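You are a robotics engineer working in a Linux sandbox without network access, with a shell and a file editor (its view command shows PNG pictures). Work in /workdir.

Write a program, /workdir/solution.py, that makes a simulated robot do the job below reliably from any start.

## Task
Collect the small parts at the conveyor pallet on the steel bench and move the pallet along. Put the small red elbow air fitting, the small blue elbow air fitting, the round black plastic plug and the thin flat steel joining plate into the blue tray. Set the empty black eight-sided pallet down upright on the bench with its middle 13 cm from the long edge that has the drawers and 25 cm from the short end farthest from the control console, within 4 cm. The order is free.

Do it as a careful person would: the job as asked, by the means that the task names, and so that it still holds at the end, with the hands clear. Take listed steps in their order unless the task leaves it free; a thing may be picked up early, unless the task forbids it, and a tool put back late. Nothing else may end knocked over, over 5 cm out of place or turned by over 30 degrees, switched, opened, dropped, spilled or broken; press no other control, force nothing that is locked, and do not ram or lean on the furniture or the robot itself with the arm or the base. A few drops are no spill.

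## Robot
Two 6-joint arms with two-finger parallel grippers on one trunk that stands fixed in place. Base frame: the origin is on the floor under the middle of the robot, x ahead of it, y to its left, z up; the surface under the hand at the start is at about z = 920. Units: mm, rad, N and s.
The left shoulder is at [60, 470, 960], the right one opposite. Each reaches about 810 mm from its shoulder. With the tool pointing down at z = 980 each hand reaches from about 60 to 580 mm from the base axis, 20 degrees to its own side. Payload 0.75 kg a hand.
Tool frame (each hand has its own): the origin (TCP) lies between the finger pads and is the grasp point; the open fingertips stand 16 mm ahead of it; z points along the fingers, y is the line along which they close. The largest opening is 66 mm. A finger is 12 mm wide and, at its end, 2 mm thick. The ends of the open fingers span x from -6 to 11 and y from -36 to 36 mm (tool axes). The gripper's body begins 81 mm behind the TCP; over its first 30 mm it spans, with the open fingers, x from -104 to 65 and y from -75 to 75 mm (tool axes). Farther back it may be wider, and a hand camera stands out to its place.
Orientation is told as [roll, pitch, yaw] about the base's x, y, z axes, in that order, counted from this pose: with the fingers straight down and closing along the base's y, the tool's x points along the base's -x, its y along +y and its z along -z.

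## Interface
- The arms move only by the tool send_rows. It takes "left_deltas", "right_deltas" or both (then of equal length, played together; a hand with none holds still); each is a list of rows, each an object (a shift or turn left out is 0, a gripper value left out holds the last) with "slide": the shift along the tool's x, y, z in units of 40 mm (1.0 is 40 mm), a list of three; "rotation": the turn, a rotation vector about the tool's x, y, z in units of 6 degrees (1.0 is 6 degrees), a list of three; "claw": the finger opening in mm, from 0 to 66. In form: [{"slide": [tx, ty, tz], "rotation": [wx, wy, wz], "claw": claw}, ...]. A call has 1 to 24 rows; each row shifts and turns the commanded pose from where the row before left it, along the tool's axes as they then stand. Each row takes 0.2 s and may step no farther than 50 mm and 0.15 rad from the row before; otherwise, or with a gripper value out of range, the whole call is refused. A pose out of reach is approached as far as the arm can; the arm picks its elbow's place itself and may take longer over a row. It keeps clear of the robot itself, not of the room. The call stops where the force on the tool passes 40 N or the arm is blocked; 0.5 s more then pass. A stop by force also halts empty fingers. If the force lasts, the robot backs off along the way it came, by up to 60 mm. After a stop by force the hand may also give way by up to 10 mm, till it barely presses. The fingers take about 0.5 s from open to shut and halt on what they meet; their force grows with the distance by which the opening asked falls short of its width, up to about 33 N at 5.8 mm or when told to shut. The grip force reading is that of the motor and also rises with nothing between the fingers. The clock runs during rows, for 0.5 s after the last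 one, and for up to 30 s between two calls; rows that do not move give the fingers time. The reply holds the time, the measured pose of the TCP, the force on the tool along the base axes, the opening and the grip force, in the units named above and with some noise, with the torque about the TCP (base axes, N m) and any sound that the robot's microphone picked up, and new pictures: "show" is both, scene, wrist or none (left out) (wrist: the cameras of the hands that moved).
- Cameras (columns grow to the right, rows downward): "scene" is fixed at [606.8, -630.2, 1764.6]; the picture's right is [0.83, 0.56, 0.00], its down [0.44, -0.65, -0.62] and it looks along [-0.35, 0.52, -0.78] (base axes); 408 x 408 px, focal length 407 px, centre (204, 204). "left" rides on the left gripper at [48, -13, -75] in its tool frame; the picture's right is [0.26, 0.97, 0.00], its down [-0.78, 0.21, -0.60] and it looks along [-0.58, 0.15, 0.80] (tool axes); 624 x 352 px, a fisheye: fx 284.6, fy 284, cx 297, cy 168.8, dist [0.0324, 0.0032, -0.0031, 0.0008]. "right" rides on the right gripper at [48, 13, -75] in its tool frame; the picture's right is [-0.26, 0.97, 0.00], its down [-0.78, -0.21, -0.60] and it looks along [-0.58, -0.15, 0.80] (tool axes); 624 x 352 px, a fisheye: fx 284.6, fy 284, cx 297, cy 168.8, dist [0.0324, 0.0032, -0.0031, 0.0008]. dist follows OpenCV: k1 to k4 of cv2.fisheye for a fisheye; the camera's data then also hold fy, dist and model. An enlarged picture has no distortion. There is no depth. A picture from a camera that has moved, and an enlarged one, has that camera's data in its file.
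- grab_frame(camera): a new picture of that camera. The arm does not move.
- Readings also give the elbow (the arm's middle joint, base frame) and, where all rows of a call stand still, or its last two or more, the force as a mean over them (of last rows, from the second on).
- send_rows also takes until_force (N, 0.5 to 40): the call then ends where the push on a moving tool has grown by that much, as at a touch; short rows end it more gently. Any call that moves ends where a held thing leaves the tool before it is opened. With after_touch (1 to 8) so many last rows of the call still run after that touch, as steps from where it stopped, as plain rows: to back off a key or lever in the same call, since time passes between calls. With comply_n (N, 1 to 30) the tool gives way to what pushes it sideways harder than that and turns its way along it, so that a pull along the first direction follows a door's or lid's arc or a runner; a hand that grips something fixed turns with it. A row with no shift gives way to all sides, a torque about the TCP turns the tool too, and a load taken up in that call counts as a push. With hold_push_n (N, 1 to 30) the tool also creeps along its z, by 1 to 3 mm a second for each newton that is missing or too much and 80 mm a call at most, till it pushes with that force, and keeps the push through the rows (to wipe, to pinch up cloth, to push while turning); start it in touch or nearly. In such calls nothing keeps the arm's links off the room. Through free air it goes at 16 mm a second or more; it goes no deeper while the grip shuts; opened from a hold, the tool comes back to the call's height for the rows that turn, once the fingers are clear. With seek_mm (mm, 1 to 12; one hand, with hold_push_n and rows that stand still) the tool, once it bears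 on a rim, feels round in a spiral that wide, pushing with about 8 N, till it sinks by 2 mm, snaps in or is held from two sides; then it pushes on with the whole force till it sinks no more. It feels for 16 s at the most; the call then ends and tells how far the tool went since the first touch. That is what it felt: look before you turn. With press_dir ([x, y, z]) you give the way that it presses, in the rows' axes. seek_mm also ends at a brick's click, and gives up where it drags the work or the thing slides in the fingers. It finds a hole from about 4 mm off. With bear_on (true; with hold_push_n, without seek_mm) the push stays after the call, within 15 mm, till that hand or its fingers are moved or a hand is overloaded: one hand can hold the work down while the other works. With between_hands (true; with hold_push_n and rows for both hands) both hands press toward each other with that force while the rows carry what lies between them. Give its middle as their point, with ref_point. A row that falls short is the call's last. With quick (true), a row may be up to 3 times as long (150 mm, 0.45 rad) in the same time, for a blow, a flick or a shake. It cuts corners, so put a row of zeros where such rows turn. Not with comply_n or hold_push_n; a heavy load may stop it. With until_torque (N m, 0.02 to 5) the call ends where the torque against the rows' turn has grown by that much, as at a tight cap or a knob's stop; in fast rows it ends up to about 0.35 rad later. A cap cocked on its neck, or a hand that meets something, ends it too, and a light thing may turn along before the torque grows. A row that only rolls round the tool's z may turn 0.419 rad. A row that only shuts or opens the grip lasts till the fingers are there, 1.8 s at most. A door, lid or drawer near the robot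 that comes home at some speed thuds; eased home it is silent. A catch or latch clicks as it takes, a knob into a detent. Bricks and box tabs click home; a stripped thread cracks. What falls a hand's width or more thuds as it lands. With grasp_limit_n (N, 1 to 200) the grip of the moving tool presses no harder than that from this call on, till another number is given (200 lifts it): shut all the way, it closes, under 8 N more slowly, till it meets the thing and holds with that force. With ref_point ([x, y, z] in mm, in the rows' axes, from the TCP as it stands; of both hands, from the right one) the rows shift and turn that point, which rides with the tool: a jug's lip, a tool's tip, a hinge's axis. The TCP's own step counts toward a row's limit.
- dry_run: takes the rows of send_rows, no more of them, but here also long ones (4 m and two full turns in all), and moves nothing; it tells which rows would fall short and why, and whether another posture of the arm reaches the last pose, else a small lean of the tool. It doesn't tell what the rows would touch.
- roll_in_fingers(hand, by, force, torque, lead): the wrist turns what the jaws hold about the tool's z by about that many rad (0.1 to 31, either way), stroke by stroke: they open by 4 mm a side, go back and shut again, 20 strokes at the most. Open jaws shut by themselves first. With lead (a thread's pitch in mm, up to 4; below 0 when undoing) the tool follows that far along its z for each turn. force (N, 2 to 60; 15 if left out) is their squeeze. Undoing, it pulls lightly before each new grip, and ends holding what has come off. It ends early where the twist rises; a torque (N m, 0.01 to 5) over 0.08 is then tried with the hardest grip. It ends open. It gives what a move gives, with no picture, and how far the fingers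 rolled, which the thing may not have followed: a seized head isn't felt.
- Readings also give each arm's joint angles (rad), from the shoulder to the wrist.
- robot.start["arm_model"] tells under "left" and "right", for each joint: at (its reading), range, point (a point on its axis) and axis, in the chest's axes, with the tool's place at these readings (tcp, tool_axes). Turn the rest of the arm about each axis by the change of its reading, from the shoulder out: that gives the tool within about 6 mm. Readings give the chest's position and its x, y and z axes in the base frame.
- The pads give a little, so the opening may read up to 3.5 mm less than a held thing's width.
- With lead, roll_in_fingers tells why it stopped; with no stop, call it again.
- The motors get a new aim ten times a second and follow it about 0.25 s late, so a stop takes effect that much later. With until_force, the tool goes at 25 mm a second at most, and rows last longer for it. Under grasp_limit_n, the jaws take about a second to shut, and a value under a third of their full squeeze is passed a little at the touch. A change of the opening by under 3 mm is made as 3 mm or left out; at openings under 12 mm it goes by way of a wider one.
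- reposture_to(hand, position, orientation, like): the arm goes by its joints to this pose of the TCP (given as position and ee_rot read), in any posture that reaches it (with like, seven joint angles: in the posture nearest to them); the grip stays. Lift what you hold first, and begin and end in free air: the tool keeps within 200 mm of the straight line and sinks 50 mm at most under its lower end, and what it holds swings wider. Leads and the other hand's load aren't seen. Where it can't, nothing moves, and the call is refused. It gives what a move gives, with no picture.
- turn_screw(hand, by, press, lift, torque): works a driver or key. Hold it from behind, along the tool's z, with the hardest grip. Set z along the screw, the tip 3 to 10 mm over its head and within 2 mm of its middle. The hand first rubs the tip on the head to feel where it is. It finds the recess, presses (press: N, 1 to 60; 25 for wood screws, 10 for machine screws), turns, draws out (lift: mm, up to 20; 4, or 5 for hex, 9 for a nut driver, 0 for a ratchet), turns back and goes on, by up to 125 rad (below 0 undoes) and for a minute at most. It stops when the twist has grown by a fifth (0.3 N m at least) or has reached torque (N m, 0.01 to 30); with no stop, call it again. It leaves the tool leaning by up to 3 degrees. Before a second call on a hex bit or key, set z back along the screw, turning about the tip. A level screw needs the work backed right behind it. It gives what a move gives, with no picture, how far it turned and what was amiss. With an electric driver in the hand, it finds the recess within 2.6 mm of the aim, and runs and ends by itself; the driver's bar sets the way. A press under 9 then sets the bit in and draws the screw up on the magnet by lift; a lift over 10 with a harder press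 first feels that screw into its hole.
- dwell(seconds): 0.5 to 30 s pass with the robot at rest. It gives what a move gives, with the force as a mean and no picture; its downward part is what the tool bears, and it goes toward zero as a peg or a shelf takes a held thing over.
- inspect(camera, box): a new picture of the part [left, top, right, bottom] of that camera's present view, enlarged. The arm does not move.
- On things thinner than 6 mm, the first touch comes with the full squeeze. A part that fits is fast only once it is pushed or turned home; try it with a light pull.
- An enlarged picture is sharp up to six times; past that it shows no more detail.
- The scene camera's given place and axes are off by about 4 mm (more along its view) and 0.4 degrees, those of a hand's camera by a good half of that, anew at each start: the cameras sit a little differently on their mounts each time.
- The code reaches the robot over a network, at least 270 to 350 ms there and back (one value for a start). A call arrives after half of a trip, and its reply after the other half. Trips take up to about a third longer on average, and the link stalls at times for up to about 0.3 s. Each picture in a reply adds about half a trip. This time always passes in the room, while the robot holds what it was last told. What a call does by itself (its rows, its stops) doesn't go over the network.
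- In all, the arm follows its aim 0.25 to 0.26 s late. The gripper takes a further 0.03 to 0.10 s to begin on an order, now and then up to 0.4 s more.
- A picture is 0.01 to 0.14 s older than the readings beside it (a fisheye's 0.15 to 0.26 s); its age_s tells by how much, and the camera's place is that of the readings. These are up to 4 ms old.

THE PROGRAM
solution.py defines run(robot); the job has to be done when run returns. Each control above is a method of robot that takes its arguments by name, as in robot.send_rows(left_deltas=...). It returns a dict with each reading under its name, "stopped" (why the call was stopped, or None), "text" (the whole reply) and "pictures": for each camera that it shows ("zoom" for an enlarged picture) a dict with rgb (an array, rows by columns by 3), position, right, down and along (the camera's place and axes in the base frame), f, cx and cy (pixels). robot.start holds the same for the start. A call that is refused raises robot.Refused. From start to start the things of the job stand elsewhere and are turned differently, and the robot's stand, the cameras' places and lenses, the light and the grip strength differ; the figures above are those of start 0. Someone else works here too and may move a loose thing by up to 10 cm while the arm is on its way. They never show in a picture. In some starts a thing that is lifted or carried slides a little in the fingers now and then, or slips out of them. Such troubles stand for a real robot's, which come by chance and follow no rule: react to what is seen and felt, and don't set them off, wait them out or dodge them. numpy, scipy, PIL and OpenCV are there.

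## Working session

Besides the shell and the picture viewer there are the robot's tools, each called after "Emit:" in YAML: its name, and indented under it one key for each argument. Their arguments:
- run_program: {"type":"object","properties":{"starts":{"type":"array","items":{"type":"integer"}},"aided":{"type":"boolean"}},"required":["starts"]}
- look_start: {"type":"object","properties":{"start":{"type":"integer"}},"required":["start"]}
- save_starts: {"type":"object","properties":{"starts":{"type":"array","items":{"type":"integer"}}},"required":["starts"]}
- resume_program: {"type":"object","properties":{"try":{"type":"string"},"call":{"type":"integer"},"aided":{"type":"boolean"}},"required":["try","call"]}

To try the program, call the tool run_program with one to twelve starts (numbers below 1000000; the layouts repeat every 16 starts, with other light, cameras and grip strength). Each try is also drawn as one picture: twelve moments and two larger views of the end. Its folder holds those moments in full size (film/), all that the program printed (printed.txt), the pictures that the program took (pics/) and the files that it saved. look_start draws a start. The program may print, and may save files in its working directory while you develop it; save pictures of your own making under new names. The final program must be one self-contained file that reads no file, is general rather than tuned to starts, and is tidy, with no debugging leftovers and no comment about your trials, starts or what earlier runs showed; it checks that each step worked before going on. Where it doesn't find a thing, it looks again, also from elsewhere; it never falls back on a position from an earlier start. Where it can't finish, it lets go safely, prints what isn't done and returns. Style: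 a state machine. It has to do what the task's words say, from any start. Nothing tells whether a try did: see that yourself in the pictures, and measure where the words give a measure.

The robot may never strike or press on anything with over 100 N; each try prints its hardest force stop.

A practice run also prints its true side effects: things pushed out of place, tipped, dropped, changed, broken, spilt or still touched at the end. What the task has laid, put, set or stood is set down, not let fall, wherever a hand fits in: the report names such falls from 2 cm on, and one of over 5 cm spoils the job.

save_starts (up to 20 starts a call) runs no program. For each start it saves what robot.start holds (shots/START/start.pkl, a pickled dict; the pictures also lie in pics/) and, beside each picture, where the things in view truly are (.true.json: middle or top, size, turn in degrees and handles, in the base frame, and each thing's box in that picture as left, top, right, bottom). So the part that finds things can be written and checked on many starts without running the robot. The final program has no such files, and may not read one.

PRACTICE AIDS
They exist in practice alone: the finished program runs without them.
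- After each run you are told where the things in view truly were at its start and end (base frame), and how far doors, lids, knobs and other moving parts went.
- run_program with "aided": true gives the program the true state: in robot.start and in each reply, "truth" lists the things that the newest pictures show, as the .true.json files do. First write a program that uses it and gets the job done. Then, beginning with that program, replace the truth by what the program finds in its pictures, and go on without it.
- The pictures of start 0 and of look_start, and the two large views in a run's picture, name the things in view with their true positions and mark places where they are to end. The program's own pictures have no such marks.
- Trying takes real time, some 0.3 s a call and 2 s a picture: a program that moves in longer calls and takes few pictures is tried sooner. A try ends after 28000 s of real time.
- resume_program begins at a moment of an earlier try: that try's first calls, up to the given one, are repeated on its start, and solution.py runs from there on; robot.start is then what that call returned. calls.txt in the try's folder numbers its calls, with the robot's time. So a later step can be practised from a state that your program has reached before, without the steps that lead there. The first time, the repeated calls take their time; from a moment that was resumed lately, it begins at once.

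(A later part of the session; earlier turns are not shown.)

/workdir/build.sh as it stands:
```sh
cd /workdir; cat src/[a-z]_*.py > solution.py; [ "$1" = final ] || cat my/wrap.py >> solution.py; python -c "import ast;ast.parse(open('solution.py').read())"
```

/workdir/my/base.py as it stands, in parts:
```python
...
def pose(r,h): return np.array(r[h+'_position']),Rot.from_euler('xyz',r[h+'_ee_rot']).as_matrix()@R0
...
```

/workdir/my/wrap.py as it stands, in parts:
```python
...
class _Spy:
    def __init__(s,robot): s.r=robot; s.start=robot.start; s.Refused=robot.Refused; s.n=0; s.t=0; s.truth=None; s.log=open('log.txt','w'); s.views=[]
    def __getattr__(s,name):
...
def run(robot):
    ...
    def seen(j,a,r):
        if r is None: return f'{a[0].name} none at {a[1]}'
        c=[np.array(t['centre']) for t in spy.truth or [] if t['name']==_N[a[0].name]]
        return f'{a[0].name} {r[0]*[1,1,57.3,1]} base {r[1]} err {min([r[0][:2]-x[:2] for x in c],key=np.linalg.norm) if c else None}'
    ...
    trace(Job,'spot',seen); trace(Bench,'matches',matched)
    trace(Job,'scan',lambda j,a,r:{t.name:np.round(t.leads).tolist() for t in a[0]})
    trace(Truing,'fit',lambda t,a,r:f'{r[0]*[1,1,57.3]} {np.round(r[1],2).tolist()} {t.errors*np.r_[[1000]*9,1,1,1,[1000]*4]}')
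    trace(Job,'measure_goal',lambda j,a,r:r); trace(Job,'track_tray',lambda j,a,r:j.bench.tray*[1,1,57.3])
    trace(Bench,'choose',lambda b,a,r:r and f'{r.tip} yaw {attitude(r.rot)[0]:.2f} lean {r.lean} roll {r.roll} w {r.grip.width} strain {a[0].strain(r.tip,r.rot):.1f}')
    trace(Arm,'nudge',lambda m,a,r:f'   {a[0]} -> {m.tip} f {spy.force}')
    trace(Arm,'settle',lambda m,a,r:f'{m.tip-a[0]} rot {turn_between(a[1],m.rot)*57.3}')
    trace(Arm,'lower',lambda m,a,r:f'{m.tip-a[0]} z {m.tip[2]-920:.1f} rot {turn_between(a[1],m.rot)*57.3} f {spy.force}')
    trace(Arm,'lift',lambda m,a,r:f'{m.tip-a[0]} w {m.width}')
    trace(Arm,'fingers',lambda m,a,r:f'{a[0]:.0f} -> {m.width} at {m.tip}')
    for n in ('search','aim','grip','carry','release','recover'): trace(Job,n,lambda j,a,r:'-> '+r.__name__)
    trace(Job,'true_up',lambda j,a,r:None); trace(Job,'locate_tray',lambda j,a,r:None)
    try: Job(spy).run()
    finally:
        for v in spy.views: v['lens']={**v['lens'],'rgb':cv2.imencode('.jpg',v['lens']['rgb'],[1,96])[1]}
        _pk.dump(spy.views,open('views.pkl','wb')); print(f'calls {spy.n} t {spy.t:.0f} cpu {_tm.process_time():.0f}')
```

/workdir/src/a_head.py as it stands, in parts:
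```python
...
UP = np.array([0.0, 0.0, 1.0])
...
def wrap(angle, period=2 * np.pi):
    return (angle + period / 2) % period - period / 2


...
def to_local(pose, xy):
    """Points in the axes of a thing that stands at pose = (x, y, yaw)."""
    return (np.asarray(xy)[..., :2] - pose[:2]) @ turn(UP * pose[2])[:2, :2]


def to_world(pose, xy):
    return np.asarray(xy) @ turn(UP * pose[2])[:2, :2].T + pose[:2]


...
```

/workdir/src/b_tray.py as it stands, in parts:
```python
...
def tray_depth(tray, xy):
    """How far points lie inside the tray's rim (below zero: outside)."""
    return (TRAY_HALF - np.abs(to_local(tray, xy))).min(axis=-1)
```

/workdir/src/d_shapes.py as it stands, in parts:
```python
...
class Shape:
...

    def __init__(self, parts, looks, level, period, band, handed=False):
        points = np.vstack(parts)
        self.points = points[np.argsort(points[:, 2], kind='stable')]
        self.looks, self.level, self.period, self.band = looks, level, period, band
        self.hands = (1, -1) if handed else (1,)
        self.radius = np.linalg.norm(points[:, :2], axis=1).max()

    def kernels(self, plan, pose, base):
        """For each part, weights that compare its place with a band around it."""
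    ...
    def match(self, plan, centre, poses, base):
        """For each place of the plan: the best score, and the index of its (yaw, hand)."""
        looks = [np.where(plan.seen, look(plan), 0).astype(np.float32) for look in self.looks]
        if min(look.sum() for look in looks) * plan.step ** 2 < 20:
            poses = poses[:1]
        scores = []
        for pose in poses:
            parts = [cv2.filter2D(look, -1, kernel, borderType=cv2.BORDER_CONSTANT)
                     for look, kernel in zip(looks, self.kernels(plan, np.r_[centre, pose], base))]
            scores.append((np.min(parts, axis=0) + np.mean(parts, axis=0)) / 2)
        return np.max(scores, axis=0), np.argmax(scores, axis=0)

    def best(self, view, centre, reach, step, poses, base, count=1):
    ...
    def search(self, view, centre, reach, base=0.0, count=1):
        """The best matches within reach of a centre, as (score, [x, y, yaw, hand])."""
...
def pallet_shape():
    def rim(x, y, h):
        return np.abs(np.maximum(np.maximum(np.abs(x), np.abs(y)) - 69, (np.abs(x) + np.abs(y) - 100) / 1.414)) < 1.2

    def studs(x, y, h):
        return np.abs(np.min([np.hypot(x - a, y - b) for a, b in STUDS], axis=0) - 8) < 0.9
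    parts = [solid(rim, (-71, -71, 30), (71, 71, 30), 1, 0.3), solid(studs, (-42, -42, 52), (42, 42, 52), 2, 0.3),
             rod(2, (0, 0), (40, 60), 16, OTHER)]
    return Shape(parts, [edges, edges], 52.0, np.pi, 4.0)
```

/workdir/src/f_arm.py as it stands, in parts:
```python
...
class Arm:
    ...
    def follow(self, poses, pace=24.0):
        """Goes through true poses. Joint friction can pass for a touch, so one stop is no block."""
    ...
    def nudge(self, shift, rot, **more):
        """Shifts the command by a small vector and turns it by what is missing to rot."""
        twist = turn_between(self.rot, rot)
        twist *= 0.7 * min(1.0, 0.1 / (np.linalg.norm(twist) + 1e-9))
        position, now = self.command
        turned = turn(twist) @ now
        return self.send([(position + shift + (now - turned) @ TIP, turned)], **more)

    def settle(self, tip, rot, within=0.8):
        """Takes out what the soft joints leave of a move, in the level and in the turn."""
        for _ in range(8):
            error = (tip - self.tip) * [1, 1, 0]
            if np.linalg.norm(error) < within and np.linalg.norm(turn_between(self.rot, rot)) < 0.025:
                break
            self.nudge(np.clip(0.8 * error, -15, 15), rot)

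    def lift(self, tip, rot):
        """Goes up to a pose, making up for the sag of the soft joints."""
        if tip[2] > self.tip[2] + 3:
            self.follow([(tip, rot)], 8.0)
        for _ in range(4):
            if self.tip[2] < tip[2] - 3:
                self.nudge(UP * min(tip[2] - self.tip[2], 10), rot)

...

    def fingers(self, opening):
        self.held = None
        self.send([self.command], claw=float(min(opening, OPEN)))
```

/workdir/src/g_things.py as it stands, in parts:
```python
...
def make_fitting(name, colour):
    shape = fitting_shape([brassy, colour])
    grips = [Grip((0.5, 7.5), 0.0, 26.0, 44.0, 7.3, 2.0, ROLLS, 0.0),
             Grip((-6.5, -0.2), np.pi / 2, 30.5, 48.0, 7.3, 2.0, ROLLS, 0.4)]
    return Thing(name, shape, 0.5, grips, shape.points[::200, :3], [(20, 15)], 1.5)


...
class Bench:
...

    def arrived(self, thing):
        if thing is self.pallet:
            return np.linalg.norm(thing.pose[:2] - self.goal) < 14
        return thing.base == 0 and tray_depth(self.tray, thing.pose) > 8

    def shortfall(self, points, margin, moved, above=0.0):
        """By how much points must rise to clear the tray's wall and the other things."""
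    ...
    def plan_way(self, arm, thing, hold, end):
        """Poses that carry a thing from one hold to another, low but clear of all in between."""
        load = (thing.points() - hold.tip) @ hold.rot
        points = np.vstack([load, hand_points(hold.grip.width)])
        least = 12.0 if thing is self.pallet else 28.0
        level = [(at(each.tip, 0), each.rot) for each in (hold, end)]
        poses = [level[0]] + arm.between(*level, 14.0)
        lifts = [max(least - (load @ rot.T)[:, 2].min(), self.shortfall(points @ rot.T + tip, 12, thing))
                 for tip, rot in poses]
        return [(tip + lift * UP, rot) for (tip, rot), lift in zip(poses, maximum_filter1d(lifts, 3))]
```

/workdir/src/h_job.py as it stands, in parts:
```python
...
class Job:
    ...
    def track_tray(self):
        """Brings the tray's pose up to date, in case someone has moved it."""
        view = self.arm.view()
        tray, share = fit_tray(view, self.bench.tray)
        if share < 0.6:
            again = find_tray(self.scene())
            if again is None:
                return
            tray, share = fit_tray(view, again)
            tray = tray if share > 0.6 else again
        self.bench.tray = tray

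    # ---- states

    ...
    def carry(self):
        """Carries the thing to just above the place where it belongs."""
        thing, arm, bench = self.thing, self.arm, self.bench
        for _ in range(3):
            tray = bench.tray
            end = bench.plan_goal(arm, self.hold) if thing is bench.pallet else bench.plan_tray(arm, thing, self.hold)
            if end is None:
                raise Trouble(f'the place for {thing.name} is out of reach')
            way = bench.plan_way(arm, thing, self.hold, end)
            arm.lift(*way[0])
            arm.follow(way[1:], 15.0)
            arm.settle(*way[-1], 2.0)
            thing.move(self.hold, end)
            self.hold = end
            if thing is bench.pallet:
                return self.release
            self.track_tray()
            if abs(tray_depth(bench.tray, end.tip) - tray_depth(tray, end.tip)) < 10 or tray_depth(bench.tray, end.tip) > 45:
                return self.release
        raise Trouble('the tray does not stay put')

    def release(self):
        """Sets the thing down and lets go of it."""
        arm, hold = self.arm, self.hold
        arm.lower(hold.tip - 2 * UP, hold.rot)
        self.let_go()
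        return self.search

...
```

Emit:
run_program:
  starts: [0]
  aided: true

```text
start 0: the program ran to its end; ended at 553 s after 333 calls; force stops 0; side effects: hub tray was pushed out of place; picture: runs/007_start0/film.png
truly, at the start (base frame, mm): air fitting middle [370.0, 102.0, 991.0], turned -154.0 degrees; hub tray middle [455.0, -140.0, 931.0], turned -180.0 degrees; air fitting middle [552.0, -365.0, 927.0], turned 151.0 degrees; plastic plug middle [330.0, -458.0, 923.0], turned -82.0 degrees; joining plate middle [449.0, -415.0, 921.0], turned -120.0 degrees; conveyor pallet middle [370.0, 99.0, 952.0], turned -154.0 degrees; bench front strip top [425.0, -500.0, 920.0], turned -180.0 degrees; fittings drawer middle [448.0, -280.0, 783.0], slid to 0.0 (shut 0.0, open 320.0)
truly, at the end (base frame, mm): air fitting middle [314.0, -28.0, 931.0], turned -155.0 degrees; hub tray middle [425.0, -65.0, 931.0], turned -172.0 degrees; air fitting middle [434.0, -117.0, 934.0], turned 134.0 degrees; plastic plug middle [346.0, -113.0, 927.0], turned -30.0 degrees; joining plate middle [435.0, -121.0, 925.0], turned -48.0 degrees; conveyor pallet middle [435.0, 247.0, 952.0], turned -158.0 degrees; bench front strip top [425.0, -500.0, 920.0], turned -180.0 degrees; start button middle [596.0, -622.0, 1001.0], slid to -0.0 (shut 0.0, open 4.0); stop button middle [596.0, -683.0, 1001.0], slid to -0.0 (shut 0.0, open 4.0); reset button middle [596.0, -807.0, 1001.0], slid to -0.0 (shut 0.0, open 4.0)
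truly, parts that move: fittings drawer slides from 0 (shut) to 320 (open) mm: 0 at the start, 0 to 0 on the way, 0 at the end; start button slides from 0 (shut) to 4 (open) mm: -0 at the start, -0 to -0 on the way, -0 at the end; stop button slides from 0 (shut) to 4 (open) mm: -0 at the start, -0 to -0 on the way, -0 at the end; speed switch turns from 0 (shut) to 90 (open) degrees: 0 at the start, 0 to 0 on the way, 0 at the end; mode switch turns from 0 (shut) to 90 (open) degrees: 0 at the start, 0 to 0 on the way, 0 at the end; tools drawer slides from 0 (shut) to 320 (open) mm: 0 at the start, 0 to 0 on the way, 0 at the end; jog button slides from 0 (shut) to 4 (open) mm: -0 at the start, -0 to -0 on the way, -0 at the end; reset button slides from 0 (shut) to 4 (open) mm: -0 at the start, -0 to -0 on the way, -0 at the end
carry: it slipped out of the fingers
All parts are in the tray and the pallet is in place.
calls 333 t 552 cpu 48
```

```bash
cd /workdir; ls runs/007_start0; grep -v nudge runs/007_start0/log.txt | cut -c1-230
```

```text
calls.txt
film
film.png
log.txt
pics
printed.txt
solution.py
views.pkl
[31 52s] fit [ 456.1 -137.8  180.4] [0.98, 0.98, 1.0, 1.0, 0.98, 1.0, 0.89, 1.0] [ 15.1   8.2   0.7 -19.  -20.1   7.9  -4.9   1.3   8.7   3.7  -1.4  -0.2   0.   -3.8  -0.6   2.7]
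[61 104s] fit [ 453.6 -136.1  180.6] [0.98, 0.68, 0.98, 1.0, 0.95, 1.0, 0.97, 0.99] [-16.5  12.4   7.5  -1.2  50.5 -44.3  -7.8   0.7   8.9  -0.2   0.2  -0.8  -0.1   0.2   1.3   4.7]
[68 117s] measure_goal [426.4 252.7]
[80 122s] scan {'the plastic plug': [[327.0, -456.0], [287.0, -337.0]], 'the joining plate': [[445.0, -414.0], [289.0, -405.0], [316.0, -27.0]], 'the blue fitting': [[547.0, -363.0]], 'the red fitting': [[368.0, 102.0]], 'the pall
[83 155s] matches the plastic plug [0.86]
[83 155s] spot the plastic plug [ 332.4 -456.6    0.     1. ] base 0.0 err [2.4 1.4]
[83 155s] search -> aim
[83 155s] choose [ 332.4 -456.6  918.5] yaw 0.03 lean 0.0 roll 0.0 w 23.3 strain 0.0
[84 158s] settle [0.7 1.1 6.1] rot [ 0.6 -0.5  0.4]
[86 160s] matches the plastic plug [0.81]
[86 160s] spot the plastic plug [ 331.6 -456.4    0.     1. ] base 0.0 err [1.6 1.6]
[86 160s] aim -> grip
[87 162s] fingers 42 -> 42.1 at [ 333.2 -455.5  954.9]
[89 164s] settle [ 0.4 -0.4 35.4] rot [-0.  -0.2 -0.1]
[94 169s] lower [ 0.4  0.7 -0.1] z -1.6 rot [-0.   0.   0.2] f [-0.3, 0.6, 9.6]
[95 171s] fingers 0 -> 22.5 at [ 332.2 -456.9  918.4]
[95 171s] grip -> carry
[95 171s] choose [ 370.3 -176.1  923. ] yaw 0.76 lean 0.0 roll 0.0 w 23.3 strain 0.0
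[97 175s] lift [-1.   0.6 -0.2] w 22.5
[98 179s] STOP stopped in row 15 (right hand): the held thing left the tool; the commanded pose is now the measured one
[98 179s] carry RAISED Trouble('it slipped out of the fingers')
[99 181s] fingers 42 -> 41.6 at [ 357.6 -275.   956.7]
[101 184s] fingers 66 -> 65.8 at [ 357.4 -275.4 1033.7]
[101 184s] recover -> choose
[104 187s] matches the plastic plug [0.92]
[104 187s] spot the plastic plug [ 355.3 -297.8    0.     1. ] base 0.0 err [1.3 1.2]
[107 191s] matches the plastic plug [0.94]
[107 191s] spot the plastic plug [ 356.  -298.5    0.     1. ] base 0.0 err [2.  0.5]
[107 191s] search -> aim
[107 191s] choose [ 356.  -298.5  918.5] yaw 0.43 lean 0.0 roll 0.0 w 23.3 strain 0.0
[108 194s] settle [-0.9 -1.2  6.5] rot [ 0.4 -0.6  0.1]
[110 196s] matches the plastic plug [0.88]
[110 196s] spot the plastic plug [ 354.3 -298.3    0.     1. ] base 0.0 err [0.3 0.7]
[110 196s] aim -> grip
[111 198s] fingers 42 -> 41.6 at [ 355.3 -299.6  954.6]
[113 200s] settle [ 0.3 -0.  33.8] rot [-0.   0.2 -0.1]
[118 206s] lower [ 1.   0.8 -0.2] z -1.7 rot [-0.   0.   0.3] f [0.8, -0.7, 7.7]
[119 207s] fingers 0 -> 22.5 at [ 355.6 -298.7  918.3]
[119 207s] grip -> carry
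[119 207s] choose [ 370.  -176.4  923. ] yaw 0.76 lean 0.0 roll 0.0 w 23.3 strain 0.0
[121 211s] lift [-1.  -1.3 -0.7] w 22.5
[123 215s] settle [0.2 0.  1.5] rot [-0.1 -0.2  0. ]
[125 216s] track_tray [ 455.9 -137.9  180.3]
[125 216s] carry -> release
[133 226s] lower [0.1 1.4 1.3] z 2.3 rot [ 0.2 -0.2 -0.2] f [0.6, 3.4, 19.5]
[134 228s] fingers 42 -> 41.4 at [ 370.  -175.1  922.5]
[136 232s] fingers 66 -> 65.5 at [ 371.7 -175.5 1032.3]
[136 232s] release -> search
[140 236s] matches the plastic plug [0.79]
[140 236s] spot the plastic plug [ 371.2 -174.2    0.     1. ] base 0.0 err [2.2 1.8]
[142 238s] track_tray [ 456.5 -137.7  180.2]
[142 238s] search -> choose
[145 243s] matches the joining plate [0.88]
[145 243s] spot the joining plate [ 450.2 -412.8   60.6    1. ] base 0.0 err [1.2 2.2]
[145 243s] search -> aim
[145 243s] choose [ 450.2 -412.8  917. ] yaw -0.51 lean 0.0 roll 0.0 w 22.0 strain 0.0
[146 247s] settle [0.4 0.2 5.7] rot [ 0.4 -0.5  0.3]
[148 248s] matches the joining plate [0.84]
[148 248s] spot the joining plate [ 450.3 -410.2   60.6    1. ] base 0.0 err [1.3 4.8]
[148 248s] aim -> grip
[149 250s] fingers 40 -> 39.6 at [ 450.2 -412.4  953.2]
[151 252s] settle [-0.4 -0.4 33.6] rot [ 0.2 -0.1 -0.2]
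[160 263s] lower [0.5 0.  1.5] z -1.5 rot [ 0.  -0.6 -0.1] f [0.5, 0.0, 22.3]
[161 264s] fingers 0 -> 21.9 at [ 449.7 -413.7  918.1]
[161 264s] grip -> carry
[161 264s] choose [ 456.4 -195.5  923. ] yaw 0.61 lean 0.0 roll 0.0 w 22.0 strain 0.0
[164 269s] lift [-2.4 -1.  -0.2] w 21.9
[166 274s] settle [-0.1  0.8  3.1] rot [ 0.3 -0.2  0. ]
[169 276s] track_tray [ 451.7 -137.3  179.8]
[169 276s] carry -> release
[178 287s] lower [0.3 0.2 1.4] z 2.4 rot [ 0.3 -0.2 -0.4] f [8.7, 5.7, 19.9]
[179 289s] fingers 40 -> 39.8 at [ 454.9 -193.2  922.7]
[181 294s] fingers 66 -> 65.8 at [ 454.8 -193.1 1041.1]
[181 294s] release -> search
[184 296s] matches the joining plate [0.7]
[184 296s] spot the joining plate [ 456.  -195.3  125.     1. ] base 0.0 err [-1.   1.7]
[186 298s] track_tray [ 454.5 -137.8  180.7]
[186 298s] search -> choose
[189 303s] matches the blue fitting [0.79]
[189 303s] spot the blue fitting [ 553.7 -361.3  150.     1. ] base 0.0 err [1.7 3.7]
[189 303s] search -> aim
[189 303s] choose [ 549.8 -367.1  922.5] yaw 1.05 lean 0.1 roll 0.0 w 26.0 strain 0.1
[190 307s] settle [-0.1 -0.2  6.8] rot [ 0.3 -0.6 -0.1]
[192 308s] matches the blue fitting [0.8]
[192 308s] spot the blue fitting [ 553.6 -362.4  152.     1. ] base 0.0 err [1.6 2.6]
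[192 308s] aim -> grip
[193 311s] fingers 44 -> 43.7 at [ 549.4 -367.1  959.5]
[196 314s] settle [-0.4  0.  34. ] rot [0.1 0.2 0.1]
[201 320s] lower [ 0.2 -0.8  0. ] z 2.5 rot [-0.2 -0.  -0. ] f [1.5, -0.5, 6.2]
[202 321s] fingers 0 -> 25.3 at [ 549.6 -368.5  921.5]
[202 321s] grip -> carry
[202 321s] choose [ 427.6 -121.5  924.3] yaw 0.76 lean 0.1 roll 0.0 w 26.0 strain 0.0
[205 325s] lift [-1.  -1.3 -1.5] w 25.3
[207 332s] settle [-0.1 -0.1  2. ] rot [-0.1 -0.1  0. ]
[210 333s] track_tray [421.5 -61.4   7.5]
[210 333s] carry -> release
[215 340s] lower [1.1 1.5 5.9] z 8.1 rot [ 0.5 -0.5  0.1] f [6.4, 6.0, 21.1]
[216 342s] fingers 44 -> 44.2 at [ 428.3 -119.4  928.1]
[218 347s] fingers 66 -> 66.0 at [ 428.3 -121.5 1041.4]
[218 347s] release -> search
[221 349s] matches the blue fitting [0.8, 0.72]
[221 349s] spot the blue fitting [ 447.5 -122.7  314.    -1. ] base 0.0 err [13.5 -5.7]
[223 352s] track_tray [424.2 -62.3   9.1]
[223 352s] search -> choose
[227 365s] matches the pallet [0.41]
[227 365s] matches the red fitting [0.82]
[227 365s] spot the red fitting [359.2 119.7 202.    1. ] base 64 err [-6.8  2.7]
[227 365s] search -> aim
[227 365s] choose [361.8 112.1 986.5] yaw -1.19 lean 0.1 roll 0.0 w 26.0 strain 0.0
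[228 371s] settle [-0.   0.2  1.6] rot [ 0.5 -0.8 -0. ]
[230 373s] matches the pallet [0.26]
[230 373s] matches the red fitting [0.82]
[230 373s] spot the red fitting [358.1 121.1 202.    1. ] base 64 err [-7.9  4.1]
[230 373s] aim -> grip
[231 377s] fingers 44 -> 43.9 at [ 361.5  112.6 1017.1]
[233 380s] settle [ 0.6  0.5 25.8] rot [ 0.4  0.2 -0.2]
[236 383s] lower [ 0.3  0.8 -2.9] z 63.5 rot [0.1 0.4 0.1] f [10.6, -12.2, 5.6]
[237 385s] fingers 0 -> 25.8 at [361.6 114.6 983.5]
[237 385s] grip -> carry
[237 385s] choose [312.7 -30.1 925.4] yaw -1.10 lean 0.3 roll 0.0 w 26.0 strain 0.0
[240 389s] lift [ 0.2  1.2 -2.1] w 25.8
[242 394s] settle [ 0.5  0.8 -5.4] rot [ 0.2 -0.3 -0. ]
[245 395s] track_tray [421.  -61.3   7.6]
[245 395s] carry -> release
[250 402s] lower [ 0.3 -1.6  3.7] z 7.2 rot [-0.4 -0.4  0.1] f [1.8, -2.3, 11.7]
[251 403s] fingers 44 -> 43.7 at [312.4 -30.9 921.6]
[253 407s] fingers 66 -> 65.8 at [ 311.7  -26.7 1040.2]
[253 407s] release -> search
[259 423s] matches the pallet []
[259 423s] matches the red fitting [0.83]
[259 423s] spot the red fitting [315.  -26.1 204.    1. ] base 0.0 err [1.  1.9]
[261 427s] track_tray [426.9 -62.1   8.4]
[261 427s] search -> choose
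[266 442s] matches the pallet [0.44]
[266 442s] spot the pallet [359.8 116.8  22.4   1. ] base 0.0 err [-6.2  2.8]
[266 442s] search -> aim
[266 442s] choose [359.8 116.8 964. ] yaw -0.39 lean 0.0 roll 0.0 w 34.0 strain 0.0
[267 445s] settle [0.  0.9 3.8] rot [ 0.2 -0.5 -0.5]
[269 447s] matches the pallet [0.28]
[269 447s] spot the pallet [357.6 117.1  22.4   1. ] base 0.0 err [-8.4  3.1]
[269 447s] aim -> grip
[270 449s] fingers 42 -> 41.6 at [360.3 118.1 998.1]
[275 455s] settle [-0.2 -0.2 26.4] rot [0.3 0.1 0.1]
[279 459s] lower [-0.1  0.2 -0.6] z 43.4 rot [-0.1 -0.1 -0. ] f [9.4, -11.0, 6.8]
[280 461s] fingers 0 -> 32.9 at [357.9 117.7 963.2]
[280 461s] grip -> carry
[280 461s] choose [426.4 252.7 963.2] yaw -0.39 lean 0.0 roll 0.0 w 34.0 strain 0.0
[284 466s] lift [-0.7  1.9 -2.6] w 32.9
[286 470s] settle [ -0.6  -1.5 -11.1] rot [ 0.4  0.5 -0.4]
[286 470s] carry -> release
[288 473s] lower [-0.1 -0.8  2.6] z 43.8 rot [-0.4 -0.6 -0.2] f [8.6, -10.3, 6.0]
[289 474s] fingers 42 -> 41.6 at [427.6 254.9 963.9]
[291 477s] fingers 66 -> 66.0 at [ 427.3  256.3 1034.1]
[291 477s] release -> search
[294 481s] matches the pallet [0.43]
[294 481s] spot the pallet [428.3 252.1  23.3   1. ] base 0.0 err [-6.7  5.1]
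[294 481s] search -> choose
[298 493s] matches the plastic plug [0.36]
[298 493s] spot the plastic plug none at [ 371.2 -174.2]
[301 497s] matches the plastic plug [0.8]
[301 497s] spot the plastic plug [ 347.5 -110.5    0.     1. ] base 0.0 err [1.5 2.5]
[304 501s] matches the plastic plug [0.8]
[304 501s] spot the plastic plug [ 347.2 -110.8    0.     1. ] base 0.0 err [1.2 2.2]
[306 503s] track_tray [426.3 -63.    8.1]
[306 503s] search -> choose
[309 508s] matches the joining plate [0.32]
[309 508s] spot the joining plate none at [ 456.  -195.3]
[312 512s] matches the joining plate [0.64]
[312 512s] spot the joining plate [ 435.7 -118.7  130.9    1. ] base 0.0 err [0.7 2.3]
[315 517s] matches the joining plate [0.66]
[315 517s] spot the joining plate [ 433.3 -119.6  130.9    1. ] base 0.0 err [-1.7  1.4]
[317 519s] track_tray [424.6 -63.    9. ]
[317 519s] search -> choose
[320 522s] matches the blue fitting [0.8, 0.74]
[320 522s] spot the blue fitting [ 447.8 -121.8  314.    -1. ] base 0.0 err [13.8 -4.8]
[322 525s] track_tray [424.4 -63.3   9. ]
[322 525s] search -> choose
[325 529s] matches the pallet []
[325 529s] matches the red fitting [0.83]
[325 529s] spot the red fitting [314.8 -26.2 204.    1. ] base 0.0 err [0.8 1.8]
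[327 533s] track_tray [426.8 -62.6   8.5]
[327 533s] search -> choose
[332 546s] matches the pallet [0.43]
[332 546s] spot the pallet [428.7 252.   23.3   1. ] base 0.0 err [-6.3  5. ]
[332 546s] search -> choose
```

View /workdir/runs/007_start0/film.png

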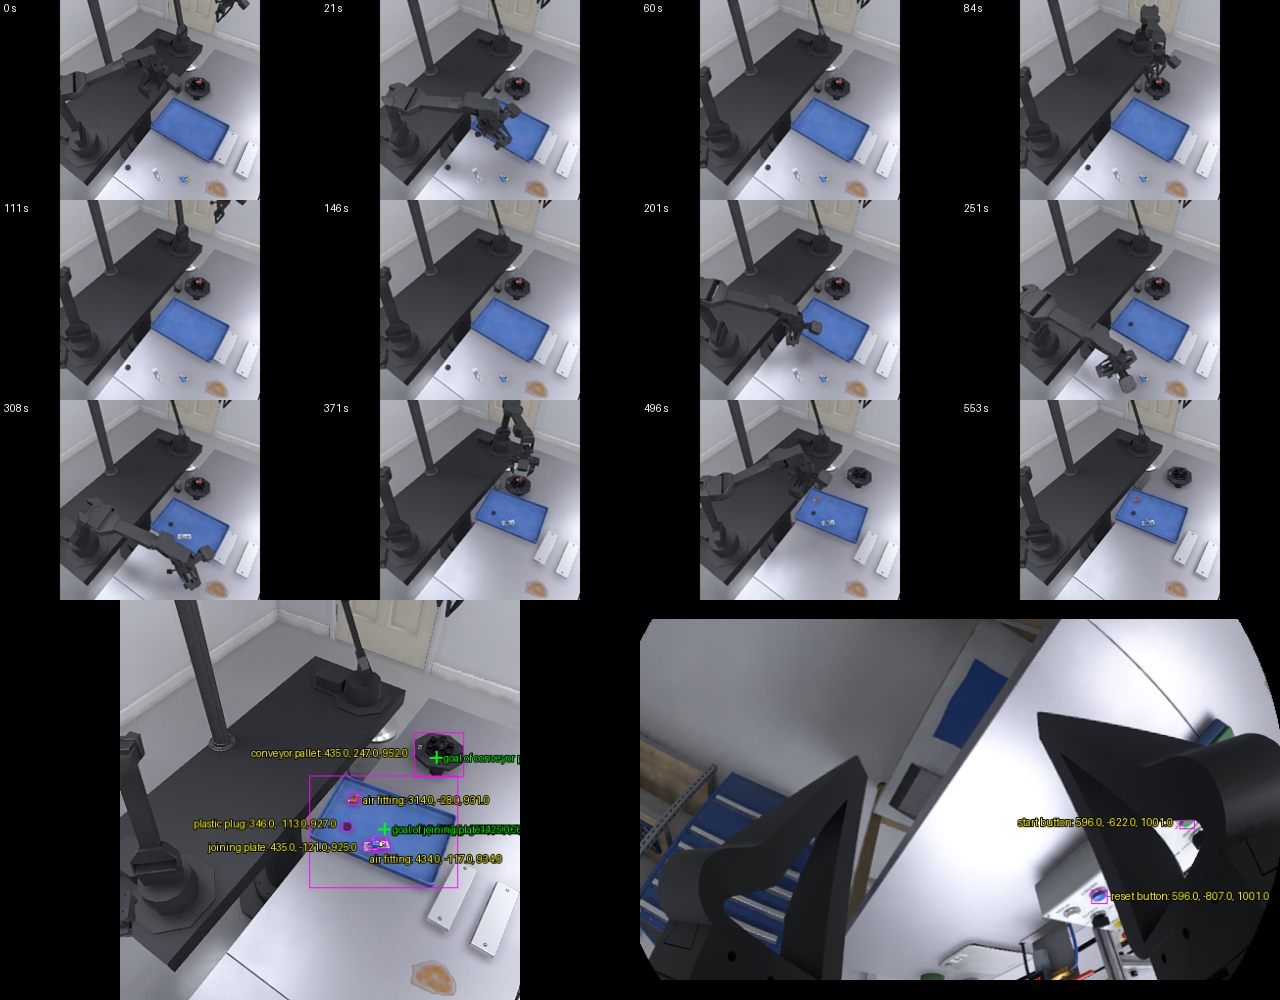

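```bash
cd /workdir; awk -F'[][ ]' '($2>=152 && $2<=161)||($2>=202 && $2<=207)||($2>=231 && $2<=242)||($2>=270&&$2<=288)' runs/007_start0/log.txt | cut -c1-130
```

```text
[152 254s] nudge    [  0.2   0.2 -10. ] -> [ 450.9 -410.2  944.5] f [1.2, -1.0, 5.7]
[153 255s] nudge    [ -0.3   0.  -10. ] -> [ 450.7 -409.7  935.1] f [0.9, -0.2, 6.1]
[154 256s] nudge    [ -0.2  -0.2 -10. ] -> [ 450.8 -410.   925. ] f [1.7, -0.2, 5.4]
[155 257s] nudge    [-0.2 -0.1 -4. ] -> [ 451.4 -409.7  921.3] f [1.3, 1.2, 6.1]
[156 258s] nudge    [-0.5 -0.2 -4. ] -> [ 450.5 -410.2  918.3] f [10.1, 1.2, 16.2]
[157 259s] nudge    [-0.1  0.  -1.8] -> [ 450.6 -410.1  918.3] f [9.2, 2.3, 17.4]
[158 260s] nudge    [-0.1 -0.  -1.8] -> [ 450.7 -410.1  918.4] f [7.2, 1.5, 19.4]
[159 261s] nudge    [-0.2 -0.  -1.9] -> [ 450.8 -410.2  918.5] f [3.6, 0.4, 20.8]
[160 263s] nudge    [-0.2  0.  -2. ] -> [ 450.8 -410.2  918.5] f [0.5, 0.0, 22.3]
[160 263s] lower [0.5 0.  1.5] z -1.5 rot [ 0.  -0.6 -0.1] f [0.5, 0.0, 22.3]
[161 264s] fingers 0 -> 21.9 at [ 449.7 -413.7  918.1]
[161 264s] grip -> carry
[161 264s] choose [ 456.4 -195.5  923. ] yaw 0.61 lean 0.0 roll 0.0 w 22.0 strain 0.0
[202 321s] fingers 0 -> 25.3 at [ 549.6 -368.5  921.5]
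[202 321s] grip -> carry
[202 321s] choose [ 427.6 -121.5  924.3] yaw 0.76 lean 0.1 roll 0.0 w 26.0 strain 0.0
[204 324s] nudge    [ 0.  0. 10.] -> [ 548.6 -369.3  941. ] f [-0.8, -0.6, -7.4]
[205 325s] nudge    [0.  0.  8.3] -> [ 548.9 -369.7  947.7] f [6.3, 1.2, -6.7]
[205 325s] lift [-1.  -1.3 -1.5] w 25.3
[207 332s] nudge    [ 0.8  1.6 -0. ] -> [ 427.6 -121.6  951.2] f [-13.7, -14.5, -4.3]
[207 332s] settle [-0.1 -0.1  2. ] rot [-0.1 -0.1  0. ]
[231 377s] fingers 44 -> 43.9 at [ 361.5  112.6 1017.1]
[232 379s] nudge    [-0.7  0.7 -0. ] -> [ 360.6  111.7 1016.9] f [1.6, -3.0, 5.6]
[233 380s] nudge    [ 0.   1.5 -0. ] -> [ 361.3  114.  1012.3] f [7.0, -9.4, 6.8]
[233 380s] settle [ 0.6  0.5 25.8] rot [ 0.4  0.2 -0.2]
[234 381s] nudge    [ -0.3  -0.2 -10. ] -> [ 361.   114.5 1002.5] f [7.4, -10.3, 5.9]
[235 382s] nudge    [ -0.2  -0.5 -10. ] -> [360.4 113.5 990.6] f [8.8, -11.8, 5.9]
[236 383s] nudge    [ 0.1  0.  -4. ] -> [360.9 114.3 983.5] f [10.6, -12.2, 5.6]
[236 383s] lower [ 0.3  0.8 -2.9] z 63.5 rot [0.1 0.4 0.1] f [10.6, -12.2, 5.6]
[237 385s] fingers 0 -> 25.8 at [361.6 114.6 983.5]
[237 385s] grip -> carry
[237 385s] choose [312.7 -30.1 925.4] yaw -1.10 lean 0.3 roll 0.0 w 26.0 strain 0.0
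[239 388s] nudge    [0.  0.  9.3] -> [359.7 117.  993.4] f [-6.7, 9.5, -7.7]
[240 389s] nudge    [0.  0.  3.2] -> [360.8 114.7 994.5] f [9.1, -10.8, 3.3]
[240 389s] lift [ 0.2  1.2 -2.1] w 25.8
[242 394s] nudge    [ 0.  -5.7  0. ] -> [313.2 -29.4 945. ] f [-8.8, 20.1, -2.7]
[242 394s] settle [ 0.5  0.8 -5.4] rot [ 0.2 -0.3 -0. ]
[270 449s] fingers 42 -> 41.6 at [360.3 118.1 998.1]
[271 450s] nudge    [-2.1 -0.8 -0. ] -> [358.8 118.  996. ] f [4.6, -5.8, 6.6]
[272 452s] nudge    [-1.  -0.7 -0. ] -> [358.5 117.8 995.6] f [4.5, -4.5, 6.1]
[273 453s] nudge    [-0.7 -0.5 -0. ] -> [356.8 116.6 993.7] f [6.5, -5.9, 7.8]
[274 454s] nudge    [ 0.7  0.4 -0. ] -> [356.5 116.5 993.4] f [5.8, -5.9, 5.9]
[275 455s] nudge    [ 0.9  0.5 -0. ] -> [357.5 117.  990.4] f [6.7, -7.6, 5.0]
[275 455s] settle [-0.2 -0.2 26.4] rot [0.3 0.1 0.1]
[276 456s] nudge    [  0.1   0.1 -10. ] -> [358.  116.7 981.2] f [7.3, -9.8, 6.2]
[277 457s] nudge    [ -0.2   0.2 -10. ] -> [357.5 117.2 970.9] f [7.6, -9.8, 4.7]
[278 458s] nudge    [ 0.1 -0.  -4. ] -> [357.  117.6 965.6] f [8.8, -10.4, 4.8]
[279 459s] nudge    [ 0.3 -0.2 -2.1] -> [357.5 117.3 963.4] f [9.4, -11.0, 6.8]
[279 459s] lower [-0.1  0.2 -0.6] z 43.4 rot [-0.1 -0.1 -0. ] f [9.4, -11.0, 6.8]
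[280 461s] fingers 0 -> 32.9 at [357.9 117.7 963.2]
[280 461s] grip -> carry
[280 461s] choose [426.4 252.7 963.2] yaw -0.39 lean 0.0 roll 0.0 w 34.0 strain 0.0
[282 464s] nudge    [ 0.  0. 10.] -> [356.3 120.5 991.9] f [2.1, -1.9, -4.5]
[283 465s] nudge    [0.  0.  5.3] -> [356.4 119.7 994. ] f [-8.6, 9.8, -14.3]
[284 466s] nudge    [0.  0.  3.2] -> [356.9 119.  994.7] f [1.7, -2.7, -7.3]
[284 466s] lift [-0.7  1.9 -2.6] w 32.9
[286 470s] nudge    [1.5 2.4 0. ] -> [425.8 251.2 964.2] f [13.6, -13.2, 5.0]
[286 470s] settle [ -0.6  -1.5 -11.1] rot [ 0.4  0.5 -0.4]
[286 470s] carry -> release
[287 472s] nudge    [ 0.3  0.8 -3.4] -> [426.  251.3 964.1] f [14.0, -13.7, 8.2]
[288 473s] nudge    [ 0.2  0.7 -3.3] -> [426.4 251.9 963.8] f [8.6, -10.3, 6.0]
[288 473s] lower [-0.1 -0.8  2.6] z 43.8 rot [-0.4 -0.6 -0.2] f [8.6, -10.3, 6.0]
```

```bash
cd /workdir; python - <<'E'
import re
def sub(f,a,b):
    s=open('/workdir/src/'+f).read(); assert a in s,(f,a); open('/workdir/src/'+f,'w').write(s.replace(a,b))
s=open('src/f_arm.py').read()
i=s.index('    def lift(self'); j=s.index('    def fingers(self')
s=s[:i]+'''    def glide(self, poses):
        """Goes through close poses two at a time, and makes up for the soft joints' sag on the way."""
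        sag = 10.0
        for leg in [poses[:1]] + [poses[first:first + 2] for first in range(1, len(poses), 2)]:
            for _ in range(4):
                self.follow([(tip + sag * UP, rot) for tip, rot in leg], 15.0)
                leg = leg[-1:]
                low = leg[0][0][2] - self.tip[2]
                sag = np.clip(sag + 0.8 * low, -10, 40)
                if low < 4:
                    break

    def lower(self, tip, rot):
        """Goes down to a pose, or till the hand is borne. Gives the height that is left."""
        lost = 0.0
        for _ in range(30):
            error = tip - self.tip
            if error[2] > -0.8 or lost > (4.5 if error[2] > -5 else 15):
                break
            step = np.clip(0.6 * error[2], -10.0, -2.5)
            before = self.tip[2]
            if not self.nudge(np.r_[np.clip(0.5 * error[:2], -2, 2), step], rot):
                break
            sunk = before - self.tip[2]
            lost = lost - step - sunk if sunk < -0.25 * step else 0.0
        return self.tip[2] - tip[2]

'''+s[j:]
open('src/f_arm.py','w').write(s)
sub('h_job.py',"""            arm.lift(*way[0])
            arm.follow(way[1:], 15.0)
            arm.settle(*way[-1], 2.0)
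""","""            arm.glide(way)
""")
sub('h_job.py',"""            if abs(tray_depth(bench.tray, end.tip) - tray_depth(tray, end.tip)) < 10 or tray_depth(bench.tray, end.tip) > 45:
""","""            if np.linalg.norm(to_local(bench.tray, end.tip) - to_local(tray, end.tip)) < 15:
""")
sub('h_job.py',"""        self.bench.tray = tray

    # ---- states""","""        self.bench.move_tray(tray)

    # ---- states""")
sub('h_job.py',"""        arm.lower(hold.tip - 2 * UP, hold.rot)""","""        arm.settle(hold.tip, hold.rot, 3.0)
        arm.lower(hold.tip - 2 * UP, hold.rot)""")
sub('g_things.py',"""    def arrived(self""","""    def move_tray(self, tray):
        \"\"\"Notes the tray's new pose. What lies in it has gone along.\"\"\"
        tray[2] = self.tray[2] + wrap(tray[2] - self.tray[2], np.pi)
        for part in self.parts:
            if part.done:
                part.pose[:2] = to_world(tray, to_local(self.tray, part.pose))
                part.leads = [part.pose[:2].copy()]
        self.tray = tray

    def arrived(self""")
sub('g_things.py',"least = 12.0 if thing is self.pallet else 28.0","least = 14.0 if thing is self.pallet else 30.0")
sub('g_things.py',"self.shortfall(points @ rot.T + tip, 12, thing))","self.shortfall(points @ rot.T + tip, 16, thing))")
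sub('g_things.py',"26.0, 44.0, 7.3, 2.0,","26.0, 44.0, 7.3, 2.5,")
sub('g_things.py',"30.5, 48.0, 7.3, 2.0,","30.5, 48.0, 7.3, 2.5,")
sub('d_shapes.py',"""        for pose in poses:
            parts = [cv2.filter2D(look, -1, kernel, borderType=cv2.BORDER_CONSTANT)
                     for look, kernel in zip(looks, self.kernels(plan, np.r_[centre, pose], base))]
""","""        for pose in poses:
            parts = []
            for look, kernel in zip(looks, self.kernels(plan, np.r_[centre, pose], base)):
                in_sight = cv2.filter2D(plan.seen.astype(np.float32), -1, np.maximum(kernel, 0))
                parts.append(cv2.filter2D(look, -1, kernel) / np.maximum(in_sight, self.shown))
""")
sub('d_shapes.py',"band, handed=False):","band, shown=0.85, handed=False):")
sub('d_shapes.py',"        self.hands = ","        self.shown = shown      # a part scores in full when this share of it is in sight\n        self.hands = ")
sub('d_shapes.py',"52.0, np.pi, 4.0)","52.0, np.pi, 4.0, shown=0.45)")
E
sed -i "s/trace(Arm,'lift',lambda m,a,r:f'{m.tip-a\[0\]} w {m.width}')/trace(Arm,'glide',lambda m,a,r:f'{m.tip-a[0][-1][0]} w {m.width} z {[int(z) for z in spy.zs]}'); trace(Bench,'plan_way',lambda b,a,r:(spy.zs.clear(),f'{[int(p[0][2]-920) for p in r[::2]]}')[1]); trace(Arm,'follow',lambda m,a,r:spy.zs.append(m.tip[2]-920))/; s/s.views=\[\]/s.views=[]; s.zs=[]/" my/wrap.py; sh build.sh
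cat > my/rep.py <<'E'
import sys,glob,re
for d in sorted(glob.glob(f'runs/{sys.argv[1]}_*'),key=lambda d:int(d.split('start')[1])):
    print('==',d)
    for l in open(d+'/log.txt'):
        if re.search(sys.argv[2],l): print(l.rstrip()[:int(sys.argv[3]) if len(sys.argv)>3 else 150])
E
```

```text
(no output)
```

Emit:
run_program:
  starts: [0,1,8,6]
  aided: true

```text
start 0: the program ran to its end; ended at 544 s after 321 calls; force stops 0; side effects: none; picture: runs/008_start0/film.png
truly, at the start (base frame, mm): air fitting middle [370.0, 102.0, 991.0], turned -154.0 degrees; hub tray middle [455.0, -140.0, 931.0], turned -180.0 degrees; air fitting middle [552.0, -365.0, 927.0], turned 151.0 degrees; plastic plug middle [330.0, -458.0, 923.0], turned -82.0 degrees; joining plate middle [449.0, -415.0, 921.0], turned -120.0 degrees; conveyor pallet middle [370.0, 99.0, 952.0], turned -154.0 degrees; bench front strip top [425.0, -500.0, 920.0], turned -180.0 degrees; fittings drawer middle [448.0, -280.0, 783.0], slid to 0.0 (shut 0.0, open 320.0)
truly, at the end (base frame, mm): air fitting middle [351.0, -87.0, 931.0], turned -157.0 degrees; hub tray middle [455.0, -140.0, 931.0], turned 180.0 degrees; air fitting middle [433.0, -117.0, 931.0], turned 134.0 degrees; plastic plug middle [370.0, -176.0, 927.0], turned -40.0 degrees; joining plate middle [456.0, -195.0, 925.0], turned -56.0 degrees; conveyor pallet middle [434.0, 247.0, 952.0], turned -155.0 degrees; bench front strip top [425.0, -500.0, 920.0], turned -180.0 degrees; start button middle [596.0, -622.0, 1001.0], slid to -0.0 (shut 0.0, open 4.0); reset button middle [596.0, -807.0, 1001.0], slid to -0.0 (shut 0.0, open 4.0)
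truly, parts that move: fittings drawer slides from 0 (shut) to 320 (open) mm: 0 at the start, 0 to 0 on the way, 0 at the end; start button slides from 0 (shut) to 4 (open) mm: -0 at the start, -0 to -0 on the way, -0 at the end; stop button slides from 0 (shut) to 4 (open) mm: -0 at the start, -0 to -0 on the way, -0 at the end; speed switch turns from 0 (shut) to 90 (open) degrees: 0 at the start, 0 to 0 on the way, 0 at the end; mode switch turns from 0 (shut) to 90 (open) degrees: 0 at the start, 0 to 0 on the way, 0 at the end; tools drawer slides from 0 (shut) to 320 (open) mm: 0 at the start, 0 to 0 on the way, 0 at the end; jog button slides from 0 (shut) to 4 (open) mm: -0 at the start, -0 to -0 on the way, -0 at the end; reset button slides from 0 (shut) to 4 (open) mm: -0 at the start, -0 to -0 on the way, -0 at the end
All parts are in the tray and the pallet is in place.
calls 321 t 544 cpu 68

start 1: the program ran to its end; ended at 688 s after 413 calls; force stops 0; side effects: none; picture: runs/008_start1/film.png
truly, at the start (base frame, mm): air fitting middle [436.0, 132.0, 991.0], turned 174.0 degrees; hub tray middle [486.0, -155.0, 931.0], turned 175.0 degrees; air fitting middle [453.0, -395.0, 927.0], turned -74.0 degrees; plastic plug middle [401.0, -399.0, 923.0], turned -178.0 degrees; joining plate middle [487.0, -306.0, 921.0], turned -82.0 degrees; conveyor pallet middle [434.0, 130.0, 952.0], turned 174.0 degrees; bench front strip top [475.0, -500.0, 920.0], turned 180.0 degrees; fittings drawer middle [498.0, -280.0, 783.0], slid to 0.0 (shut 0.0, open 320.0)
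truly, at the end (base frame, mm): air fitting middle [452.0, -101.0, 931.0], turned 132.0 degrees; hub tray middle [491.0, -161.0, 931.0], turned 176.0 degrees; air fitting middle [508.0, -221.0, 931.0], turned -59.0 degrees; plastic plug middle [427.0, -196.0, 927.0], turned -154.0 degrees; joining plate middle [385.0, -113.0, 925.0], turned -133.0 degrees; conveyor pallet middle [483.0, 246.0, 952.0], turned 174.0 degrees; bench front strip top [475.0, -500.0, 920.0], turned 180.0 degrees
truly, parts that move: fittings drawer slides from 0 (shut) to 320 (open) mm: 0 at the start, 0 to 0 on the way, 0 at the end; jog button slides from 0 (shut) to 4 (open) mm: -0 at the start, -0 to -0 on the way, -0 at the end; start button slides from 0 (shut) to 4 (open) mm: -0 at the start, -0 to -0 on the way, -0 at the end; speed switch turns from 0 (shut) to 90 (open) degrees: 0 at the start, 0 to 0 on the way, 0 at the end; stop button slides from 0 (shut) to 4 (open) mm: -0 at the start, -0 to -0 on the way, -0 at the end; mode switch turns from 0 (shut) to 90 (open) degrees: 0 at the start, 0 to 0 on the way, 0 at the end; tools drawer slides from 0 (shut) to 320 (open) mm: 0 at the start, 0 to 0 on the way, 0 at the end
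aim: the pallet is no longer there
grip: the fingers came down on something beside the pallet
aim: the pallet is no longer there
aim: the pallet is no longer there
All parts are in the tray and the pallet is in place.
calls 413 t 687 cpu 109

start 8: the program ran to its end; ended at 561 s after 335 calls; force stops 0; side effects: none; picture: runs/008_start8/film.png
truly, at the start (base frame, mm): air fitting middle [507.0, 86.0, 991.0], turned -61.0 degrees; hub tray middle [455.0, -140.0, 931.0], turned -180.0 degrees; air fitting middle [463.0, -450.0, 927.0], turned 118.0 degrees; plastic plug middle [355.0, -421.0, 923.0], turned -25.0 degrees; joining plate middle [495.0, -396.0, 921.0], turned -73.0 degrees; conveyor pallet middle [510.0, 86.0, 952.0], turned -61.0 degrees; bench front strip top [425.0, -500.0, 920.0], turned -180.0 degrees; fittings drawer middle [448.0, -280.0, 783.0], slid to 0.0 (shut 0.0, open 320.0); tools drawer middle [448.0, 200.0, 783.0], slid to 0.0 (shut 0.0, open 320.0)
truly, at the end (base frame, mm): air fitting middle [435.0, -105.0, 931.0], turned -57.0 degrees; hub tray middle [455.0, -140.0, 931.0], turned 180.0 degrees; air fitting middle [348.0, -98.0, 931.0], turned 144.0 degrees; plastic plug middle [375.0, -180.0, 927.0], turned 5.0 degrees; joining plate middle [456.0, -196.0, 925.0], turned -55.0 degrees; conveyor pallet middle [428.0, 248.0, 952.0], turned -62.0 degrees; bench front strip top [425.0, -500.0, 920.0], turned -180.0 degrees; start button middle [596.0, -622.0, 1001.0], slid to -0.0 (shut 0.0, open 4.0); reset button middle [596.0, -807.0, 1001.0], slid to -0.0 (shut 0.0, open 4.0)
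truly, parts that move: fittings drawer slides from 0 (shut) to 320 (open) mm: 0 at the start, 0 to 0 on the way, 0 at the end; tools drawer slides from 0 (shut) to 320 (open) mm: 0 at the start, 0 to 0 on the way, 0 at the end; start button slides from 0 (shut) to 4 (open) mm: -0 at the start, -0 to -0 on the way, -0 at the end; stop button slides from 0 (shut) to 4 (open) mm: -0 at the start, -0 to -0 on the way, -0 at the end; jog button slides from 0 (shut) to 4 (open) mm: -0 at the start, -0 to -0 on the way, -0 at the end; reset button slides from 0 (shut) to 4 (open) mm: -0 at the start, -0 to -0 on the way, -0 at the end; mode switch turns from 0 (shut) to 90 (open) degrees: 0 at the start, 0 to 0 on the way, 0 at the end; speed switch turns from 0 (shut) to 90 (open) degrees: 0 at the start, 0 to 0 on the way, 0 at the end
All parts are in the tray and the pallet is in place.
calls 335 t 561 cpu 70

start 6: the program ran to its end; ended at 544 s after 330 calls; force stops 0; side effects: none; picture: runs/008_start6/film.png
truly, at the start (base frame, mm): air fitting middle [464.0, 142.0, 991.0], turned -33.0 degrees; hub tray middle [505.0, -90.0, 931.0], turned 180.0 degrees; air fitting middle [605.0, -266.0, 927.0], turned 113.0 degrees; plastic plug middle [386.0, -301.0, 923.0], turned -52.0 degrees; joining plate middle [462.0, -291.0, 921.0], turned -121.0 degrees; conveyor pallet middle [467.0, 143.0, 952.0], turned -33.0 degrees; fittings drawer middle [498.0, -230.0, 783.0], slid to 0.0 (shut 0.0, open 320.0); tools drawer middle [498.0, 250.0, 783.0], slid to 0.0 (shut 0.0, open 320.0)
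truly, at the end (base frame, mm): air fitting middle [417.0, -37.0, 931.0], turned -52.0 degrees; hub tray middle [504.0, -91.0, 931.0], turned -180.0 degrees; air fitting middle [549.0, -126.0, 931.0], turned 123.0 degrees; plastic plug middle [400.0, -148.0, 927.0], turned -34.0 degrees; joining plate middle [464.0, -146.0, 925.0], turned -51.0 degrees; conveyor pallet middle [483.0, 297.0, 952.0], turned -33.0 degrees; bench front strip top [475.0, -450.0, 920.0], turned 180.0 degrees; stop button middle [646.0, -634.0, 1001.0], slid to -0.0 (shut 0.0, open 4.0)
truly, parts that move: fittings drawer slides from 0 (shut) to 320 (open) mm: 0 at the start, 0 to 0 on the way, 0 at the end; tools drawer slides from 0 (shut) to 320 (open) mm: 0 at the start, 0 to 0 on the way, 0 at the end; stop button slides from 0 (shut) to 4 (open) mm: -0 at the start, -0 to -0 on the way, -0 at the end; jog button slides from 0 (shut) to 4 (open) mm: -0 at the start, -0 to -0 on the way, -0 at the end; reset button slides from 0 (shut) to 4 (open) mm: -0 at the start, -0 to -0 on the way, -0 at the end; start button slides from 0 (shut) to 4 (open) mm: -0 at the start, -0 to -0 on the way, -0 at the end; speed switch turns from 0 (shut) to 90 (open) degrees: 0 at the start, 0 to 0 on the way, 0 at the end; mode switch turns from 0 (shut) to 90 (open) degrees: 0 at the start, 0 to 0 on the way, 0 at the end
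All parts are in the tray and the pallet is in place.
calls 330 t 544 cpu 82
```

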